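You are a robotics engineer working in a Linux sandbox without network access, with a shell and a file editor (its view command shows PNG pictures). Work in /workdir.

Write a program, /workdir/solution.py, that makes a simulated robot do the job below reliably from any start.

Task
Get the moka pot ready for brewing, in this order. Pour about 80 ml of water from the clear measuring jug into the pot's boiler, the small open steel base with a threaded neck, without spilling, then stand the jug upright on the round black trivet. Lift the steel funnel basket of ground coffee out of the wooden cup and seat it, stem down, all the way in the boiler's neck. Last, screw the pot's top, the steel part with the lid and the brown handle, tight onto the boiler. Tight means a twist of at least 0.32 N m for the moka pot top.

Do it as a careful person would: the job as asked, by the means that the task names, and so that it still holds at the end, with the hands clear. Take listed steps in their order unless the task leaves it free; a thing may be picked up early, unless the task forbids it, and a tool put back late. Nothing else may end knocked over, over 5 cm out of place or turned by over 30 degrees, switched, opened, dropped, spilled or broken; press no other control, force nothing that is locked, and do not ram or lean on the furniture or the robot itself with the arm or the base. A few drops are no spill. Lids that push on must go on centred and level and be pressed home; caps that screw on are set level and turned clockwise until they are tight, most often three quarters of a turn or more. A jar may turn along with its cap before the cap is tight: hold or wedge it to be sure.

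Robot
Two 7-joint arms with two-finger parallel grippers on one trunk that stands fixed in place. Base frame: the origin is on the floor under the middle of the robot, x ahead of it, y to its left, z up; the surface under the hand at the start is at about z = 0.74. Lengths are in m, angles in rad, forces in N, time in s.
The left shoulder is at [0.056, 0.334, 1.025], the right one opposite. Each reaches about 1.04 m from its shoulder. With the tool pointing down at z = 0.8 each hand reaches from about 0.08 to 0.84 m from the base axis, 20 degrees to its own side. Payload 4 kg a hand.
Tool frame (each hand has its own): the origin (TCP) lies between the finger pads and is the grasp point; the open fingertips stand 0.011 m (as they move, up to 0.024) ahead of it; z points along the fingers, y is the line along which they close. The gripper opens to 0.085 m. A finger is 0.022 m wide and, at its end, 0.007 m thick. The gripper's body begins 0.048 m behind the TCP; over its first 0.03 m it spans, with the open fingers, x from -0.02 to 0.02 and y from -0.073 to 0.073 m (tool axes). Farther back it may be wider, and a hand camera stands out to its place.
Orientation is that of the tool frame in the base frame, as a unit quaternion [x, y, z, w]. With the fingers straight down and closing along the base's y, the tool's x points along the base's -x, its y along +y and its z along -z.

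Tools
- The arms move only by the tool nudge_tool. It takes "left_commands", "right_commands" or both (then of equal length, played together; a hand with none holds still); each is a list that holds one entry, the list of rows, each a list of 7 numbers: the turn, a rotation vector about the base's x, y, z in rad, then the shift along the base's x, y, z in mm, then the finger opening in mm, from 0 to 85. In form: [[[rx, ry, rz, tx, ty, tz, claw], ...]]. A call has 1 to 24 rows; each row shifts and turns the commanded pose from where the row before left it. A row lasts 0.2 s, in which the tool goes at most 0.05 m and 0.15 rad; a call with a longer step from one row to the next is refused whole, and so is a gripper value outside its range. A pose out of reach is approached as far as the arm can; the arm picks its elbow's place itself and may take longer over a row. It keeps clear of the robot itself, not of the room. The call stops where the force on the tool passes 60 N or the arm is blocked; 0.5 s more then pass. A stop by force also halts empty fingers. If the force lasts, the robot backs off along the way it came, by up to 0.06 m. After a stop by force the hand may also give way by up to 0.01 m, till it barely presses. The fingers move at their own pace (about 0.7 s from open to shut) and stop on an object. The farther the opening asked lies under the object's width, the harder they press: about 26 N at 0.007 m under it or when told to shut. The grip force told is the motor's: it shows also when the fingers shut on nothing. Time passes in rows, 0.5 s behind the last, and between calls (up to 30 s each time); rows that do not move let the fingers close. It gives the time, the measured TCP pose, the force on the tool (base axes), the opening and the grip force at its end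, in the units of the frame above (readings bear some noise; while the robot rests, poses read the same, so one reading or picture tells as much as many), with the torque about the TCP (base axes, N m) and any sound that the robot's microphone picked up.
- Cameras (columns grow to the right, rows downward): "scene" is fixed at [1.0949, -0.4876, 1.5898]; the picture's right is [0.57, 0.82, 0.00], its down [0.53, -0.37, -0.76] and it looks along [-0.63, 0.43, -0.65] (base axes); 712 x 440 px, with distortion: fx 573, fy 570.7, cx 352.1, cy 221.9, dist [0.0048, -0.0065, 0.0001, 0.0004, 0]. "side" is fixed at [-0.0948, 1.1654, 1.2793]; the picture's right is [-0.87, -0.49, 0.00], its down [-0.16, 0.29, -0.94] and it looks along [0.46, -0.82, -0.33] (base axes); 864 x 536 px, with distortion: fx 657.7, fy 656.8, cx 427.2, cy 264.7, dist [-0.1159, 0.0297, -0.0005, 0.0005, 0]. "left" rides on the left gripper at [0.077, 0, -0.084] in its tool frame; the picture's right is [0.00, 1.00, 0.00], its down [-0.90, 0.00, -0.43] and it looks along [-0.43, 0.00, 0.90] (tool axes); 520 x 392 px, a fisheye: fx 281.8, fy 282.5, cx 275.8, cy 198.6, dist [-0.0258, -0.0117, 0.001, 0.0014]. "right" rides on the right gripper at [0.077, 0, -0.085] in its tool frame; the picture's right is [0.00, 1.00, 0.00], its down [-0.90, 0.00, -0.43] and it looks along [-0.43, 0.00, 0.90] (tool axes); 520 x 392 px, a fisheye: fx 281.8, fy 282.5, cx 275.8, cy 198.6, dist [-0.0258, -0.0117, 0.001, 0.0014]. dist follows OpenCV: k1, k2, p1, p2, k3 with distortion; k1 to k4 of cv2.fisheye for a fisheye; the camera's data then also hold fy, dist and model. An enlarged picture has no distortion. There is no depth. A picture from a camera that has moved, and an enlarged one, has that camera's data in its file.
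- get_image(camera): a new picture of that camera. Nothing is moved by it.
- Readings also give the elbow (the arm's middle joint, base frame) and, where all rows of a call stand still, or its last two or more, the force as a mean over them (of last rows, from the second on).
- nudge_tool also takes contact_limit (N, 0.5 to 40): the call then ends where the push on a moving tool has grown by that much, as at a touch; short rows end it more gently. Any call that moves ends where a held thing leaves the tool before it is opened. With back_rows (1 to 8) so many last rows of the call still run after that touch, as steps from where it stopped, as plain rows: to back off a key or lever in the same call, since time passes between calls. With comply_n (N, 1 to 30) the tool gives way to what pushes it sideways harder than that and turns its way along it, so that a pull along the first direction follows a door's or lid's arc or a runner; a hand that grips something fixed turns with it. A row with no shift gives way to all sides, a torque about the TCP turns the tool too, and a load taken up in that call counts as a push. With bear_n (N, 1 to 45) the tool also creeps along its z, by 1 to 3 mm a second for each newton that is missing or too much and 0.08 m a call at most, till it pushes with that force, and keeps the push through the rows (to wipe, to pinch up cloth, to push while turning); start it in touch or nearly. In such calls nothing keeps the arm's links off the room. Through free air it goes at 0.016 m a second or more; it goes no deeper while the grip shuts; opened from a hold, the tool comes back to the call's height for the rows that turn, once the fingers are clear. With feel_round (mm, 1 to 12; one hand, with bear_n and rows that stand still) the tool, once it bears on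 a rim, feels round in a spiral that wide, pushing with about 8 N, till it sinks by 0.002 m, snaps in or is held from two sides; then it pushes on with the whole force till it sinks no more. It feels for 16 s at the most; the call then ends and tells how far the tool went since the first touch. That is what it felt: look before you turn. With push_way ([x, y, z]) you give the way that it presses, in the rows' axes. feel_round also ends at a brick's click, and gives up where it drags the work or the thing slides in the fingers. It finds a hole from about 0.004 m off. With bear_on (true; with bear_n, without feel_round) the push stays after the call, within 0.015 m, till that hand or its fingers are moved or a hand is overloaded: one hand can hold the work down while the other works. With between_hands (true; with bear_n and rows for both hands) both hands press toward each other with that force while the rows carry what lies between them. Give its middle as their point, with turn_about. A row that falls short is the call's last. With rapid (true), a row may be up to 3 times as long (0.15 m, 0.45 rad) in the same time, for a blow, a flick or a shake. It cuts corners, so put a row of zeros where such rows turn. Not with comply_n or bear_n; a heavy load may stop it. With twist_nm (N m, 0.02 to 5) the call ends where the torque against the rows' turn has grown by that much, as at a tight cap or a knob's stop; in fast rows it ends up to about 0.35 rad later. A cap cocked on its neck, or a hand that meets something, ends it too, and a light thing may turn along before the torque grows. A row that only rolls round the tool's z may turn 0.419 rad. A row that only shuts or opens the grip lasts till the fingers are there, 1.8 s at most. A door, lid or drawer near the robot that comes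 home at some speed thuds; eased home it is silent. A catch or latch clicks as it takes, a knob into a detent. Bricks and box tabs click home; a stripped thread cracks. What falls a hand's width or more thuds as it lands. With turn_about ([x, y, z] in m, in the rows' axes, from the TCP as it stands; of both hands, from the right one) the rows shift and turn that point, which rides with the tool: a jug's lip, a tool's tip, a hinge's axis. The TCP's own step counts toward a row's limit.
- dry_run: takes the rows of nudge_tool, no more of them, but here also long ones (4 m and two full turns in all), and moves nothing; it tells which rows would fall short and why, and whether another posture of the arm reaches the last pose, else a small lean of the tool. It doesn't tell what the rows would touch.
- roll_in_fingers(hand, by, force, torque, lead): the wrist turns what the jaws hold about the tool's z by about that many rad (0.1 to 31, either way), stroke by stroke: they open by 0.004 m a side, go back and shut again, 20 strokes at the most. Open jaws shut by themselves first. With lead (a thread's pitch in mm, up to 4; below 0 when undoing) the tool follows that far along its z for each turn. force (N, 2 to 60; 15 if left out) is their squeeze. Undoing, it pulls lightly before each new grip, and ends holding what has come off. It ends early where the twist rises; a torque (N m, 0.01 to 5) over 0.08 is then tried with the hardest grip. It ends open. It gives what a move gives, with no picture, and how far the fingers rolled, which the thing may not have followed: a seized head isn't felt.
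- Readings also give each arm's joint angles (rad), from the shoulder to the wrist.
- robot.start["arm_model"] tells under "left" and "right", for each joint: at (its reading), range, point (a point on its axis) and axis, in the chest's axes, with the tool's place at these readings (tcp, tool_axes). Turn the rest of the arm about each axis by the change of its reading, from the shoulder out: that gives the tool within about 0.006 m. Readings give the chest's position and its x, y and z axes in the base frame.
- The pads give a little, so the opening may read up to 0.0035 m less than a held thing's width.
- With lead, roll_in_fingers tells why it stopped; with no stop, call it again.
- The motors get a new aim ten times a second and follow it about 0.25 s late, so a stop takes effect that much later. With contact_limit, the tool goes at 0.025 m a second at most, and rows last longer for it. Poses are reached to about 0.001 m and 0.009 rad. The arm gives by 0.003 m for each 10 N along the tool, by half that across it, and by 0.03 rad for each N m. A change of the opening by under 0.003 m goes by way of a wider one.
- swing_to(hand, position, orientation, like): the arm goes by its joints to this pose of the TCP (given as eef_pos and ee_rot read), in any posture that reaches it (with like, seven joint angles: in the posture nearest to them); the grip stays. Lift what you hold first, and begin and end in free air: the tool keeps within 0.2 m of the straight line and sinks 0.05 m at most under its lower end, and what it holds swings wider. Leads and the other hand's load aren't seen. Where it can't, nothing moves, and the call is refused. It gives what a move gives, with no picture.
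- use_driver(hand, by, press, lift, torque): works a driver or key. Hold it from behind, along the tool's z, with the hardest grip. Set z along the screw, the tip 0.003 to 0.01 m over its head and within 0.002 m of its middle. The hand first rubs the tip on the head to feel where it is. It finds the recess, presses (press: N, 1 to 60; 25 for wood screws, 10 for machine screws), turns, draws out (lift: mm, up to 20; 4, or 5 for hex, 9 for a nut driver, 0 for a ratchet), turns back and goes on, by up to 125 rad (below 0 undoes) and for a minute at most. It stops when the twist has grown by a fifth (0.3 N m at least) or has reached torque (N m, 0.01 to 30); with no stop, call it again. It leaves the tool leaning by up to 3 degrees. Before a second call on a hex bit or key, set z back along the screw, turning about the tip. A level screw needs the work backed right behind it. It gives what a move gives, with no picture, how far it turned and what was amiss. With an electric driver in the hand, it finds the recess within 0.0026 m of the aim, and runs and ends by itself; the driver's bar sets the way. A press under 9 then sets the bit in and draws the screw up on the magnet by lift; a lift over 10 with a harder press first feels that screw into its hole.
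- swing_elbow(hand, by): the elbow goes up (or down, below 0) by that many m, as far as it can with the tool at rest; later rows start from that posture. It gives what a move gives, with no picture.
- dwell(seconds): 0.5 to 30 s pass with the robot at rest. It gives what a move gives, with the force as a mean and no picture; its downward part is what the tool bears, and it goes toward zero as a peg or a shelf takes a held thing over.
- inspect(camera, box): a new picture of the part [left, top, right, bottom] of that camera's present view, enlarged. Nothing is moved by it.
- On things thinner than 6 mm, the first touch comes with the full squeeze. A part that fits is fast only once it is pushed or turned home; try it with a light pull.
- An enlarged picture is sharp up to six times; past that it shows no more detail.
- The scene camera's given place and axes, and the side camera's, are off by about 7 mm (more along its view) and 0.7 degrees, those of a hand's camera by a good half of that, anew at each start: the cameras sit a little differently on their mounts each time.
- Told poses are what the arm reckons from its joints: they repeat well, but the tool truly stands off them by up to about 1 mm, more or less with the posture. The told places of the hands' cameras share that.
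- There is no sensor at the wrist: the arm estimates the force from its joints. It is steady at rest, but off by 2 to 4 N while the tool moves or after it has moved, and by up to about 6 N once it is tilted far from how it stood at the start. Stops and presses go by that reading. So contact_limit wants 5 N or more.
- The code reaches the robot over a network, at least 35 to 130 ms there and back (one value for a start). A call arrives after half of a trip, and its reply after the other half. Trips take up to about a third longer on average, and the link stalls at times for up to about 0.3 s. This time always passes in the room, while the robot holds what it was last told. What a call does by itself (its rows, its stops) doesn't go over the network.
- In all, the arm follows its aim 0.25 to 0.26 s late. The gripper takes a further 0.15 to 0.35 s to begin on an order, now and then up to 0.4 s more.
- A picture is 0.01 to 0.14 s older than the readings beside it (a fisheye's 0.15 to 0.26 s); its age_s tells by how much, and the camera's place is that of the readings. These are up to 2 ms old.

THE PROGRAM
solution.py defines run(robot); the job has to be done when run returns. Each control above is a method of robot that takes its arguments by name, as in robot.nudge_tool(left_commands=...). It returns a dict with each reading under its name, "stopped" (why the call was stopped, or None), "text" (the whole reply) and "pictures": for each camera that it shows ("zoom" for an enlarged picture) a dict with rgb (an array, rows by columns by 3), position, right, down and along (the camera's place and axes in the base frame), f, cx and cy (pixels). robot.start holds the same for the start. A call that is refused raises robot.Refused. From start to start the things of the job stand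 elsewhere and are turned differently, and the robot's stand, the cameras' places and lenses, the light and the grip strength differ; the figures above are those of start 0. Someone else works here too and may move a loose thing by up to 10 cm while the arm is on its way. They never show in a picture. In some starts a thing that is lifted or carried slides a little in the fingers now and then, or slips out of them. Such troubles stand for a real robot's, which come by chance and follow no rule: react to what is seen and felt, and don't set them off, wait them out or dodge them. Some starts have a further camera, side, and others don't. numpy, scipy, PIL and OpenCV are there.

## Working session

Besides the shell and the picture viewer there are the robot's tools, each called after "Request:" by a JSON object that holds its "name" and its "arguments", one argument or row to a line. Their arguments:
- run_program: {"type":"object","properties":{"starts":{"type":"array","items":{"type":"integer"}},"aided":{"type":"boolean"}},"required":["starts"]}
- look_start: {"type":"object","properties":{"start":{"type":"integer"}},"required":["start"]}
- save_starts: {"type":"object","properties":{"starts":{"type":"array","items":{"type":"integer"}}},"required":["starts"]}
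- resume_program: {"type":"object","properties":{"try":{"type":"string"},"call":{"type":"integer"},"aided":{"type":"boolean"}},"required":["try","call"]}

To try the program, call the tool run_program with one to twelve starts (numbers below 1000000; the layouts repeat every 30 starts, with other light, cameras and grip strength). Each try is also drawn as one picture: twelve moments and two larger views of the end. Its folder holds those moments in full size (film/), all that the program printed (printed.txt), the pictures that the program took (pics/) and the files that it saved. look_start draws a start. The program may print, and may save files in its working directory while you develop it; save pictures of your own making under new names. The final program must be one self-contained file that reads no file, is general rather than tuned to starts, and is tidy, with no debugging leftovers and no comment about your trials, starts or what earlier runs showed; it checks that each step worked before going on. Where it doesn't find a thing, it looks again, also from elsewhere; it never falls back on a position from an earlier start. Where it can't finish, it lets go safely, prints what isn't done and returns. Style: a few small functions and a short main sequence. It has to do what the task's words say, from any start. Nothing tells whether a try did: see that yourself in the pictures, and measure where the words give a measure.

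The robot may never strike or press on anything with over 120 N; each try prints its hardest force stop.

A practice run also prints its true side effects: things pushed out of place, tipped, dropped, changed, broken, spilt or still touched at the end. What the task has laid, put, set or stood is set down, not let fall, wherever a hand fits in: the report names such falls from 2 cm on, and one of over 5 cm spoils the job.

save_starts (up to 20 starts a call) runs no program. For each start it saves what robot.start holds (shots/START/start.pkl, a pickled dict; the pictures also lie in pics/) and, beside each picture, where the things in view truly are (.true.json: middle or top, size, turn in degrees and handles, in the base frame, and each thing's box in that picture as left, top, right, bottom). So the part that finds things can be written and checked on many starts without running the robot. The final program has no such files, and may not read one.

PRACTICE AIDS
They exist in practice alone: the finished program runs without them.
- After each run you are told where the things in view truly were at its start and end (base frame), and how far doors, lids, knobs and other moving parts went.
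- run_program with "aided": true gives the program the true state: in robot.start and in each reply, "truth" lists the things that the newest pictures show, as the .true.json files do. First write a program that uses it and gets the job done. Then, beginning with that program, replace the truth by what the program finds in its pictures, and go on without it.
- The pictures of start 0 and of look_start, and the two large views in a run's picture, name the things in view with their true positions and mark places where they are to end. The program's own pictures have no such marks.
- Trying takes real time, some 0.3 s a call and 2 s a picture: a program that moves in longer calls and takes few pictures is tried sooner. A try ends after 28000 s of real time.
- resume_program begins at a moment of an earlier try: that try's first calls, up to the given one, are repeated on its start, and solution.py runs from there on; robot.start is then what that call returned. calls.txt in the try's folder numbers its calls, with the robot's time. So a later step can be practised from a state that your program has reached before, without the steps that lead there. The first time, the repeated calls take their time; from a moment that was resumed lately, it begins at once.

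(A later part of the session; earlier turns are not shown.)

```bash
cd /workdir && ls && wc -l src/*.py && cat src/a_geometry.py src/c_arm.py
```

```text
__pycache__
build.sh
dev
pics
runs
shots
solution.py
src
src_v1
src_v2
src_v3
src_v4
src_v5
src_v6
start0
   84 src/a_geometry.py
  230 src/b_vision.py
  229 src/c_arm.py
  171 src/d_find.py
  261 src/e_jug.py
  424 src/f_pot.py
   95 src/x_dev.py
 1494 total
import math
from collections import namedtuple
from functools import partial
from itertools import product

import cv2
import numpy as np
from scipy.optimize import least_squares
from scipy.spatial.transform import Rotation

UP = np.array([0.0, 0.0, 1.0])
deg = math.radians
norm = np.linalg.norm


class Setback(Exception):
    """A step did not work out."""


# ---------------------------------------------------------------- geometry

def spin(vector):
    return Rotation.from_rotvec(vector).as_matrix()


def wrap(angle):
    return (angle + math.pi) % math.tau - math.pi


def heading(azimuth):
    return np.array([math.cos(azimuth), math.sin(azimuth), 0.0])


def bearing(vector):
    return math.atan2(vector[1], vector[0])


def at_height(point, z):
    return np.array([point[0], point[1], z])


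def nearby(*distances):
    """Level shifts: none, and by each distance in eight ways."""
    return [np.zeros(3)] + [far * heading(way * math.pi / 4) for far in distances for way in range(8)]


def tipped(azimuth, tilt=0.0):
    """Axes of an upright thing that faces the azimuth and is tipped forward."""
    return spin(UP * azimuth) @ spin([0, tilt, 0])


def pointing(azimuth, lean=0.0):
    """Tool axes: camera side toward the azimuth, fingers leaning that way from straight down."""
    return tipped(azimuth, -lean) @ np.diag([1.0, -1.0, -1.0])


class Pose:
    """A place and axes; `@` carries points or another pose out of its frame."""

    def __init__(self, p=(0, 0, 0), R=np.eye(3)):
        self.p, self.R = np.array(p, float), np.array(R, float)

    def __matmul__(self, other):
        if isinstance(other, Pose):
            return Pose(self @ other.p, self.R @ other.R)
        return np.asarray(other, float) @ self.R.T + self.p

    def __add__(self, shift):
        return Pose(self.p + shift, self.R)

    def tilt(self):
        return math.acos(np.clip(self.R[2, 2], -1, 1))

    def upright(self, place):
        """An upright pose at the place that faces the same way."""
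        return Pose(place, tipped(bearing(self.R[:, 0])))

    def inverse(self):
        return Pose(-self.p @ self.R, self.R.T)

    @staticmethod
    def putting(own_point, place, R):
        """The pose with axes R that has its own point at the place."""
        return Pose(place - R @ np.asarray(own_point, float), R)


# ---------------------------------------------------------------- arms

UPPER_ARM, FOREARM, HAND = 0.421, 0.314, 0.31
INWARD, WRIST_RANGES, WRIST_SPAN = 1.65, (3.05, 2.04, 3.05), (0.26, 0.725)
CRUISE, SWING_FLOOR = 1.02, 0.975
PINCH_WIDTHS = {"jug": 0.0216, "funnel": 2 * FLANGE_RADII[1], "top": 2 * LID_RADIUS}
BALLS = {                                    # what moves, covered by balls: x, y, z, radius in its own frame
    "hand": [[0, -0.04, 0.005, 0.015], [0, 0.04, 0.005, 0.015], [0, -0.045, -0.04, 0.025], [0, 0.045, -0.04, 0.025],
             [-0.01, 0, -0.1, 0.05], [0.08, 0, -0.1, 0.025], [0, 0, -0.2, 0.05], [0, 0, -0.31, 0.06]],
    "jug": [[0, 0, 0.05, 0.058], [0, 0, 0.11, 0.061], [0.055, 0, 0.135, 0.02], [0.03, 0, 0.016, 0.028],
            [-0.088, 0, 0.05, 0.014], [-0.088, 0, 0.125, 0.014]],
    "funnel": [[0, 0, -0.01, 0.03], [0, 0, -0.05, 0.008]],
    "top": [[0, 0, -0.015, 0.046], [0, 0, -0.068, 0.038], [0.062, 0, -0.03, 0.028]],
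}
TRUNK = [[0, 0, 2, 0.06], [0.06, 0.33, 1.2, 0.08], [0.06, -0.33, 1.2, 0.08]]      # x, y, top, radius


class Arm:
    def __init__(self, robot, side):
        self.robot, self.side = robot, side
        self.sign = 1 if side == "right" else -1
        self.shoulder = np.array([0.056, -0.334 * self.sign, 1.025])
        self.opening, self.mount, self.failed = 85.0, Pose(), []
        self.wrist_flipped = False                   # whether slanting poses are to be taken with the wrist bent back
        self.holding, self.held = None, Pose()       # the name of what it holds, and that thing's pose in the tool
        self.read(robot.start)
        self.lens = View(robot.start["pictures"][side], self.pose)

    def read(self, reply):
        def get(name):
            return np.array(reply[f"{self.side}_{name}"], float)
        self.pose = Pose(get("eef_pos"), Rotation.from_quat(get("ee_rot")).as_matrix())
        self.force, self.torque, self.elbow = get("wrist_force"), get("ft_torque"), get("elbow")
        self.width, self.roll = float(get("grip_width")), self.sign * get("joint angles")[6]

    def call(self, tool, **arguments):
        reply = getattr(self.robot, tool)(**arguments)
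        if self.side + "_eef_pos" in reply:
            self.read(reply)
        return reply

    def commands(self, rows):
        return {self.side + "_commands": [[[*map(float, row), self.opening] for row in rows]]}

    def send(self, rows, **limits):
        """Play rows of turn and shift; returns why they were stopped, or None."""
        for first in range(0, len(rows), 24):
            stopped = self.call("nudge_tool", **self.commands(rows[first:first + 24]), **limits)["stopped"]
            if stopped and "left the tool" in stopped:
                raise Setback(f"the {self.holding or 'work'} has slipped out of the fingers")
            if stopped:
                return stopped

    def move(self, *poses, step=0.04, turn=0.13, **limits):
        """Go through the poses and settle; returns why the move was stopped, or None."""
        return self.send(rows_through([self.pose, *poses], step, turn) + [np.zeros(6)], **limits)

    def go(self, *poses, **pace):
        """A move that has to arrive."""
        stopped = self.move(*poses, **pace)
        if not stopped and apart(self.pose, poses[-1]) > 0.003:
            stopped = self.move(poses[-1], **pace)
        if stopped or apart(self.pose, poses[-1]) > 0.01:
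            self.give_up(poses[-1], stopped or "out of reach")

    def give_up(self, goal, why):
        self.failed.append(goal)
        raise Setback(f"the {self.side} hand does not get where it should ({why})")

    def has_failed(self, goal):
        return any(apart(goal, other) < 0.06 for other in self.failed)

    def route(self, goal, floor, bow=0.0):
        """Poses that cross over toward the goal at the floor height, as far as the reach allows, bowed to the left."""
        def raised(pose):
            higher = [pose + UP * lift for lift in np.arange(floor - pose.p[2], 0, -0.01)]
            return next((high for high in higher if self.strain(high) < max(0.95, self.strain(pose))), pose)
        start, end = raised(self.pose), raised(goal)
        (lean0, twist0), (lean1, twist1) = lean_and_twist(start), lean_and_twist(end)
        upright = max(norm(lean0), norm(lean1)) < deg(35)
        about = upright * (self.plane(end) + self.roll_at(end) - self.plane(start) - self.roll)
        turn, shift = about + wrap(twist1 - twist0 - about), end.p - start.p
        return [Pose(start.p + shift * u + 4 * u * (1 - u) * bow * np.cross(UP, shift),
                     pointing(twist0 + turn * u) @ spin(lean0 + (lean1 - lean0) * u)) for u in np.linspace(0, 1, 13)]

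    def fly(self, goal, floor=CRUISE, bow=0.0, **pace):
        """Rise to the floor height, cross over, and come down to the goal."""
        way = self.route(goal, floor, bow)[::2]
        if not self.holding and min(way[0].p[2], way[-1].p[2]) > SWING_FLOOR and self.swing(way[0], way[-1]):
            return self.go(goal, **pace) if apart(self.pose, goal) > 0.003 else None
        trial = self.commands(rows_through([self.pose, *way, goal], 1, 1))
        if not self.has_failed(goal) and "fall short" in self.call("dry_run", **trial)["text"]:
            self.give_up(goal, "the way is out of reach")
        self.go(*way, goal, **pace)
        sunk = self.shoulder[2] + UPPER_ARM * math.cos(self.posture(goal)[1]) - self.elbow[2]
        if sunk > 0.02:
            self.call("swing_elbow", hand=self.side, by=float(min(sunk, 0.3)))

    def swing(self, start, end):
        """Cross by the joints, which leaves the elbow up; says whether the robot would."""
        if apart(self.pose, start) > 0.003:
            self.move(start)
        like = self.posture(end) * np.resize([self.sign, 1], 7)
        try:
            self.call("swing_to", hand=self.side, position=end.p.tolist(), like=like.tolist(),
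                      orientation=Rotation.from_matrix(end.R).as_quat().tolist())
        except self.robot.Refused:
            return False
        return True

    def rest(self):
        """Go out of the way, to where the camera overlooks this side of the table."""
        self.fly(Pose([0.36, -0.6 * self.sign, 1.18], pointing(deg(20) * self.sign, deg(22))), floor=1.15)

    def grip(self, millimetres):
        self.opening = float(millimetres)
        self.send([np.zeros(6)])

    def shut_on(self, name, pose):
        self.grip(0)
        self.holding, self.held = name, self.pose.inverse() @ pose
        self.held.p[1] = 0
        self.check_grip()

    def has_grip(self):
        return abs(self.width - PINCH_WIDTHS[self.holding]) < 0.006

    def check_grip(self):
        if not self.has_grip():
            raise Setback(f"the {self.holding} is not in the fingers")

    def let_go(self, opening, *retreat):
        self.grip(opening)
        self.holding = None
        self.move(*retreat, step=0.015)

    def load(self):
        """The pose of the held thing."""
        return self.pose @ self.held

    def placing(self, pose):
        """The tool pose that gives the held thing this pose."""
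        return pose @ self.held.inverse()

    def look(self, target=None, size=None):
        """The hand camera's whole view, or an enlarged one of a ball round the target."""
        if target is None:
            return View(self.call("get_image", camera=self.side)["pictures"][self.side], self.pose, self.mount)
        own, corner = self.pose.inverse() @ target, np.array(self.lens.layers.shape[1::-1]) - 1
        half = np.clip(self.lens.picture["f"] * size / norm(own - EYE), 20, corner.min() / 2)
        middle = np.clip(self.lens.pixels(self.lens.tool @ own), half, corner - half)
        reply = self.call("inspect", camera=self.side, box=[int(edge) for edge in (*middle - half, *middle + half)])
        return View(reply["pictures"]["zoom"], self.pose, self.mount)

    def plane(self, pose):
        return bearing(wrist(pose) - self.shoulder)

    def posture(self, pose):
        """The joint angles, counted as the right arm's are, that give a tool pose with the elbow up."""
        span = wrist(pose) - self.shoulder
        elbow = math.acos(np.clip((span @ span - UPPER_ARM ** 2 - FOREARM ** 2) / (2 * UPPER_ARM * FOREARM), -1, 1))
        shoulder = (math.acos(span[2] / norm(span))
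                    - math.atan2(FOREARM * math.sin(elbow), UPPER_ARM + FOREARM * math.cos(elbow)))
        hand = tipped(bearing(span), shoulder + elbow).T @ pose.R
        rough = wrap(lean_and_twist(pose)[1] - bearing(span))
        if self.wrist_flipped and pose.R[2, 2] > -0.8:
            side, rough = -1, 0
        else:
            side = math.copysign(1, math.cos(bearing(hand[2]) - rough))
        return np.array([bearing(span), shoulder, 0, elbow, -bearing(side * hand[:, 2]),
                         side * math.acos(np.clip(hand[2, 2], -1, 1)), rough + wrap(bearing(side * hand[2]) - rough)])

    def roll_at(self, pose):
        return self.posture(pose)[6]

    def strain(self, pose):
        """How near a tool pose comes to the arm's limits, with the elbow up: 1 is at them."""
        joints, span = self.posture(pose), norm(wrist(pose) - self.shoulder)
        return max(self.sign * joints[0] / INWARD, *np.abs(joints[4:]) / WRIST_RANGES,
                   abs(2 * span - sum(WRIST_SPAN)) / np.ptp(WRIST_SPAN))

    def burden(self, poses, pillars=()):
        """A cost of tool poses for nearing the arm's limits or bringing the hand near the pillars."""
        strain = max(map(self.strain, poses))
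        return (0.2 * strain + (max(0, strain - 0.75) / 0.2) ** 2 + 1.5 * any(map(self.has_failed, poses))
                + crowding(poses, BALLS["hand"], [*pillars, *TRUNK]))


def wrist(pose):
    return pose.p - HAND * pose.R[:, 2]


def apart(one, other):
    """The distance of two poses, a radian counting as 0.2 m."""
    return max(norm(one.p - other.p), 0.2 * Rotation.from_matrix(one.R.T @ other.R).magnitude())


def rows_through(poses, step, turn):
    rows = []
    for last, pose in zip(poses, poses[1:]):
        shift, rotation = pose.p - last.p, Rotation.from_matrix(pose.R @ last.R.T).as_rotvec()
        count = max(1, math.ceil(max(norm(shift) / step, norm(rotation) / turn)))
        rows += [np.r_[rotation, shift * 1000] / count] * count
    return rows


def lean_and_twist(pose):
    """A tool pose as its lean from straight down (a rotation vector in its own axes) and its azimuth."""
    axis = np.cross(-UP, pose.R[:, 2])
    lean = axis / (norm(axis) + 1e-12) * math.atan2(norm(axis), -pose.R[2, 2])
    return lean @ pose.R, bearing(spin(-lean) @ pose.R[:, 0])


def crowding(poses, balls, pillars, total=max):
    """A cost for balls (x, y, z, radius), carried by the poses, that come near pillars (x, y, top, radius)."""
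    if not len(pillars):
        return 0.0
    balls, pillars = np.array(balls), np.array(pillars)
    offsets = np.array([pose @ balls[:, :3] for pose in poses])[:, :, None] - pillars[:, :3]
    beside = np.maximum(norm(offsets[..., :2], axis=-1) - pillars[:, 3], 0)
    gaps = (np.hypot(beside, np.maximum(offsets[..., 2], 0)) - balls[:, 3:]).min(axis=(1, 2))
    return total((np.maximum(0, 0.03 - gaps) / 0.015) ** 2)


def viewpoint(target, distance, R, sight=GAZE):
    """The tool pose with axes R from which the camera has the target along the given line of sight."""
    return Pose.putting(EYE + distance * np.asarray(sight), target, R)
```

```bash
cd /workdir && cat src/e_jug.py
```

```text
# ---------------------------------------------------------------- the jug

LIP, TOE = np.array([0.0725, 0, JUG_HEIGHT]), np.array([0.0525, 0, 0])
FROM_BEHIND = Pose([-0.093, 0, 0.112], pointing(0, deg(65)))        # the tool in the jug's frame
FROM_ABOVE = [Pose([-0.089, 0, 0.125], pointing(0, deg(-15))), Pose([-0.089, 0, 0.125], pointing(math.pi, deg(15)))]
CARRY_TILT = deg(30)    # tipped so, the jug twists the pinch on its handle less, yet is far from running over
WANTED_ML, ML_PER_RADIAN, BOILER_FLOOR = 80.0, 1100.0, 0.0045


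def rocked(jug, tilt):
    """The upright jug, tipped forward over the front of its foot."""
    return Pose.putting(TOE, jug @ TOE, jug.R @ tipped(0, tilt))


def hovering(arm, jug, hold=FROM_BEHIND):
    """The jug just above where it stands, tipped as near to the carrying tilt as the arm's reach allows."""
    poses = [rocked(jug, CARRY_TILT - deg(less)) + 0.025 * UP for less in (0, 4, 8)]
    return min(poses, key=lambda pose: max(0.8, arm.strain(pose @ hold)))


def carry_over(bench, jug, short=0.0):
    arm = bench.right
    bench.bring(arm, arm.placing(hovering(arm, jug, arm.held.inverse())), short)


def pick_burden(bench, jug):
    """The cost of taking the jug from behind, or of leaving it, where it stands so."""
    hover, pillars = hovering(bench.right, jug), bench.pillars("jug", "trivet")
    hand = [jug @ (FROM_BEHIND + [-0.06, 0, 0]), jug @ FROM_BEHIND, hover @ FROM_BEHIND]
    return (bench.right.burden(hand, pillars) + crowding([jug, hover], BALLS["jug"], pillars)
            + CARRY_TILT - hover.tilt() + 5 * max(0, -jug.R[:, 0] @ heading(deg(70))))


def plan_turn(bench, jug):
    """The tool poses that slide the jug round by its handle till it can be taken from behind."""
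    arm, pillars, facing, plans = bench.right, bench.pillars("jug"), bearing(jug.R[:, 0]), []
    goals = [(azimuth, shift) for azimuth in np.radians(np.arange(20, 130, 10)) for shift in nearby(0.05)]
    costs = [pick_burden(bench, Pose(jug.p + shift, tipped(azimuth))) + 6 * norm(shift) for azimuth, shift in goals]
    for index in np.argsort(costs)[:12]:
        azimuth, shift = goals[index]
        short = wrap(azimuth - facing)
        for angle in (short, short - math.copysign(math.tau, short)):
            jugs = [Pose(jug.p + shift * min(1, 2 * u), tipped(facing + angle * u)) for u in np.linspace(0, 1, 17)]
            for hold in FROM_ABOVE:
                hand = [pose @ hold for pose in jugs]
                jump = np.abs(np.diff([arm.roll_at(pose) for pose in hand])).max()
                plans.append((costs[index] + arm.burden(hand, pillars) + 0.1 * abs(angle) + 100 * (jump > 1)
                              + crowding(jugs[2:], BALLS["jug"], pillars), hand))
    return min(plans, key=lambda plan: plan[0])[1]


def turn_jug(bench):
    arm = bench.right

    def lookout(jug):
        twist = lean_and_twist(plan_turn(bench, jug)[0])[1]
        return min((viewpoint(jug @ (JUG_HEIGHT * UP), 0.27, pointing(twist, deg(lean))) for lean in (5, 15, 25)),
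                   key=arm.strain)
    jug = bench.close_in(arm, "jug", lookout)
    hand = plan_turn(bench, jug)
    arm.fly(hand[0] + UP * 0.06, floor=0.97)
    arm.go(hand[0], step=0.005, contact_limit=12)
    arm.shut_on("jug", jug)
    arm.move(*hand, step=0.012, turn=0.1)
    bench.places["jug"] = arm.load().upright(at_height(arm.load().p, jug.p[2]))
    arm.let_go(50, arm.pose + UP * 0.07)


def see_held_jug(arm, watcher=None):
    """Note how the jug lies in the fingers; a second camera in front of it makes that exact."""
    arm.check_grip()
    jug, pinch, near = arm.load(), arm.held.inverse().p, [0.002, 0.002, 0.002, 0, 0.3, 0]
    views = [arm.look(jug @ (JUG_HEIGHT * UP), 0.09)]
    seen, score = fit(views, match_held_rim, jug, near, lever=0.1, pivot=pinch, drag=(10, 0))
    if score < 0.45:
        seen, _ = fit(views, match_held_rim, jug, [0.015, 0, 0.045, 0, 0.35, 0], lever=0.1, pivot=pinch, drag=(5, 0))
        seen, score = fit(views, match_held_rim, seen, near, lever=0.1, pivot=pinch, drag=(10, 0))
    if score < 0.3:
        raise Setback("cannot make out the jug in the hand")
    if watcher:
        view = watcher.look(seen @ (JUG_HEIGHT * UP), 0.09)
        seen, _ = fit([view], match_rim, seen, [0.012, 0.006, 0, 0, 0, 0], drag=(10, 0))
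    if max(norm(seen @ LIP - jug @ LIP), apart(seen, jug) / 2) > (0.004 if watcher else 0.007):
        arm.held = arm.pose.inverse() @ seen
    if norm(arm.held.inverse().p - FROM_BEHIND.p) > 0.018 or apart(arm.held.inverse(), FROM_BEHIND) > 0.09:
        raise Setback("the jug has slid far in the fingers")


def take_jug(bench):
    arm = bench.right
    arm.opening = 50.0
    if pick_burden(bench, bench.places["jug"]) > 0.7:
        turn_jug(bench)
    jug = bench.close_in(arm, "jug", lambda jug: jug @ Pose([-0.1, 0, 0.24], pointing(0, deg(55))))
    if pick_burden(bench, jug) > 2:
        raise Setback("the jug's handle is out of reach")
    arm.go(jug @ (FROM_BEHIND + [-0.05, 0, 0.07]), step=0.025)
    arm.go(jug @ (FROM_BEHIND + [-0.04, 0, 0]), jug @ FROM_BEHIND, step=0.005, contact_limit=12)
    arm.shut_on("jug", arm.pose @ FROM_BEHIND.inverse())
    hover = hovering(arm, jug)
    rocking = [rocked(jug, tilt) for tilt in np.linspace(0, hover.tilt(), 10)]
    arm.go(*map(arm.placing, [*rocking, hover]), step=0.01, turn=0.05)
    see_held_jug(arm)


def set_jug_down(bench, jug):
    """Rock the jug upright on the front of its foot, which also undoes a sag in the fingers, and leave it backward."""
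    arm, hold = bench.right, bench.right.held.inverse()
    sag = FROM_BEHIND.tilt() - hold.tilt()
    arc = [Pose(rocked(jug, tilt) @ hold.p, rocked(jug, max(tilt, sag)).R @ hold.R)
           for tilt in np.linspace(CARRY_TILT, 0, 10)]

    def follow(poses, lift):
        nearest = np.argmin([norm((pose.p - arm.pose.p)[:2]) for pose in poses])
        arm.move(*[pose + UP * lift for pose in poses[nearest:]], step=0.006, turn=0.045, contact_limit=20)
        return apart(arm.pose, poses[-1] + UP * lift) < 0.008
    upright = any(follow(arc, lift) for lift in (0.003, 0.018, 0.035))
    if not (upright and arm.move(arc[-1] + UP * -0.02, step=0.002, contact_limit=10)):
        follow(arc[::-1], 0.035)
        raise Setback("the jug does not come to stand")
    arm.move(arm.pose + UP * 0.002)
    bench.note("jug", jug)
    back = arm.pose + -0.05 * jug.R[:, 0]
    arm.let_go(50, back, back + UP * 0.08)


def park_jug(bench, arm):
    """Stand the jug on a free spot of the table near where it is."""
    here = arm.load().upright(at_height(arm.load().p, TABLE))

    def cost(jug):
        return (pick_burden(bench, jug) + crowding([jug], BALLS["jug"], bench.pillars("jug"))
                + 6 * norm(jug.p - here.p) + 100 * max(0, NEAR_EDGE - jug.p[0]))
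    jug = min((here + shift for shift in nearby(0.06, 0.12, 0.18)), key=cost)
    carry_over(bench, jug)
    set_jug_down(bench, jug)


def pouring(neck, azimuth, tilt):
    """The jug clear of the table, its lip low over the boiler's mouth or where a sag would bring it there."""
    R, ahead = tipped(azimuth, tilt), 0.11 * max(0, deg(59) - tilt) - 0.007
    height = max(neck[2] + 0.014, TABLE + 0.022 + (R @ (LIP - TOE))[2])
    return Pose.putting(LIP, at_height(neck + ahead * heading(azimuth), height), R)


def waiting(neck, azimuth):
    """The jug a little short of the boiler, before the pour and after it."""
    return pouring(neck, azimuth, CARRY_TILT) + (0.003 * UP - 0.12 * heading(azimuth))


def plan_pour(bench):
    """Which way the spout is to face, and from where the left hand is to watch the boiler fill."""
    arm, neck, pillars = bench.right, bench.places["boiler"].p, bench.pillars("jug", "boiler")

    def pour_cost(azimuth):
        jugs = [waiting(neck, azimuth), *(pouring(neck, azimuth, deg(tilt)) for tilt in (44, 56, 70))]
        return (arm.burden([arm.placing(jug) for jug in jugs], pillars) + crowding(jugs, BALLS["jug"], pillars)
                + (azimuth - deg(90)) ** 2 + 30 * max(0, NEAR_EDGE - jugs[0].p[0]))
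    azimuth = min(np.radians(np.arange(40, 150, 5)), key=pour_cost)
    watches = [(turn, viewpoint(neck, distance, pointing(azimuth + math.pi + turn, deg(38) + DROOP)))
               for turn in np.radians(np.arange(-70, 71, 10)) for distance in (0.3, 0.38)]
    return azimuth, min(watches, key=lambda watch: bench.left.burden([watch[1]], pillars) + 0.3 * watch[0] ** 2)[1]


def bring_jug(bench):
    """Carry the jug up to the boiler, the left hand watching; returns the way that the spout faces."""
    left, right = bench.left, bench.right
    for _ in range(4):
        bench.close_in(left, "boiler", lambda neck: plan_pour(bench)[1])
        azimuth = plan_pour(bench)[0]
        bench.bring(right, right.placing(waiting(bench.places["boiler"].p, azimuth)))
        see_held_jug(right)
        if bench.refind(left, "boiler") < 0.015:
            return azimuth
    raise Setback("the boiler keeps moving")


def millilitres(arm, neck):
    """The water in the boiler, as the arm's camera sees it."""
    view = arm.look(neck, 0.045)
    seen, score = fit([view], match_neck, Pose(neck), [0.004, 0.004, 0, 0, 0, 0], 0.001)
    if score < 0.3 or norm(seen.p - neck) > 0.005:
        raise Setback("the boiler has moved")
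    return max(0.0, water_level(view, seen.p) - BOILER_FLOOR) * math.pi * WATER_RADIUS ** 2 * 1e6


def trickle(bench, azimuth, water):
    """Tip the jug a little further whenever the flow ebbs, and back once the boiler nears the wanted level."""
    left, right, neck = bench.left, bench.right, bench.places["boiler"].p

    def tip(*tilts):
        return right.move(*[right.placing(pouring(neck, azimuth, tilt)) for tilt in tilts], step=0.012, turn=0.05)

    def tip_and_watch(tilt):
        """Returns the tilt that the jug has come to, after making up for a slide in the fingers."""
        if tilt > deg(72) or tip(tilt):
            raise Setback("the pour does not go as it should")
        see_held_jug(right, left)
        tilt = min(tilt, right.load().tilt())
        if apart(right.load(), pouring(neck, azimuth, tilt)) > 0.003:
            tip(tilt)
        return tilt
    tilt, rise = deg(49), 0.0
    try:
        tip_and_watch(deg(44))
        tilt = tip_and_watch(tilt)
        while water + 0.5 * np.clip(rise, 0, 12) < WANTED_ML - 2:
            if rise < 3:
                further = np.clip(0.8 * (WANTED_ML - water) / ML_PER_RADIAN, deg(0.5), deg(1.5))
                tilt = tip_and_watch(max(tilt + further, min(tilt + deg(4), bench.poured_to)))
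            else:
                right.call("dwell", seconds=0.5)
            before, water = water, millilitres(left, neck)
            rise = water - before
    finally:
        bench.poured_to = max(bench.poured_to, tilt - deg(2))
        tip(max(tilt - deg(6), deg(49)), deg(49))
        right.move(right.placing(waiting(neck, azimuth)), step=0.015)


def pour_water(bench):
    if not bench.right.holding:
        take_jug(bench)
    azimuth, neck = bring_jug(bench), bench.places["boiler"].p
    water = millilitres(bench.left, neck)
    if water < WANTED_ML - 9:
        trickle(bench, azimuth, water)
        water = millilitres(bench.left, neck)
    if water < WANTED_ML - 9:
        raise Setback("the boiler holds too little water")
    print(f"The boiler holds about {water:.0f} ml of water{', too much' if water > WANTED_ML + 15 else ''}.")


def plan_stand(bench):
    """How the jug is to stand on the trivet: within the arm's reach, and clear of the work at the boiler."""
    trivet, neck = bench.places["trivet"].p, bench.places["boiler"].p
    jugs = [Pose(trivet + shift * heading(bearing(trivet - neck)), tipped(azimuth))
            for azimuth in np.radians(np.arange(-20, 160, 5)) for shift in (0, 0.012)]
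    return min(jugs, key=lambda jug: pick_burden(bench, jug) + 20 * norm(jug.p - trivet)
               + crowding([jug], BALLS["jug"], [[*neck[:2], 1.0, 0.08]]))


def stand_jug(bench):
    left, right = bench.left, bench.right
    left.rest()
    if not right.holding:
        take_jug(bench)
    if norm(right.load().p - bench.places["trivet"].p) < 0.14:
        bench.bring(right, right.placing(waiting(bench.places["boiler"].p, plan_pour(bench)[0])))
    see_held_jug(right)
    carry_over(bench, plan_stand(bench), short=0.13)
    bench.refind(left, "trivet")
    jug = plan_stand(bench)
    carry_over(bench, jug)
    see_held_jug(right)
    set_jug_down(bench, jug)
    right.go(jug @ Pose([-0.11, 0, 0.24], pointing(0, deg(58))))
    if bench.refind(right, "jug") > 0.025:
        raise Setback("the jug does not stand in the middle of the trivet")
```

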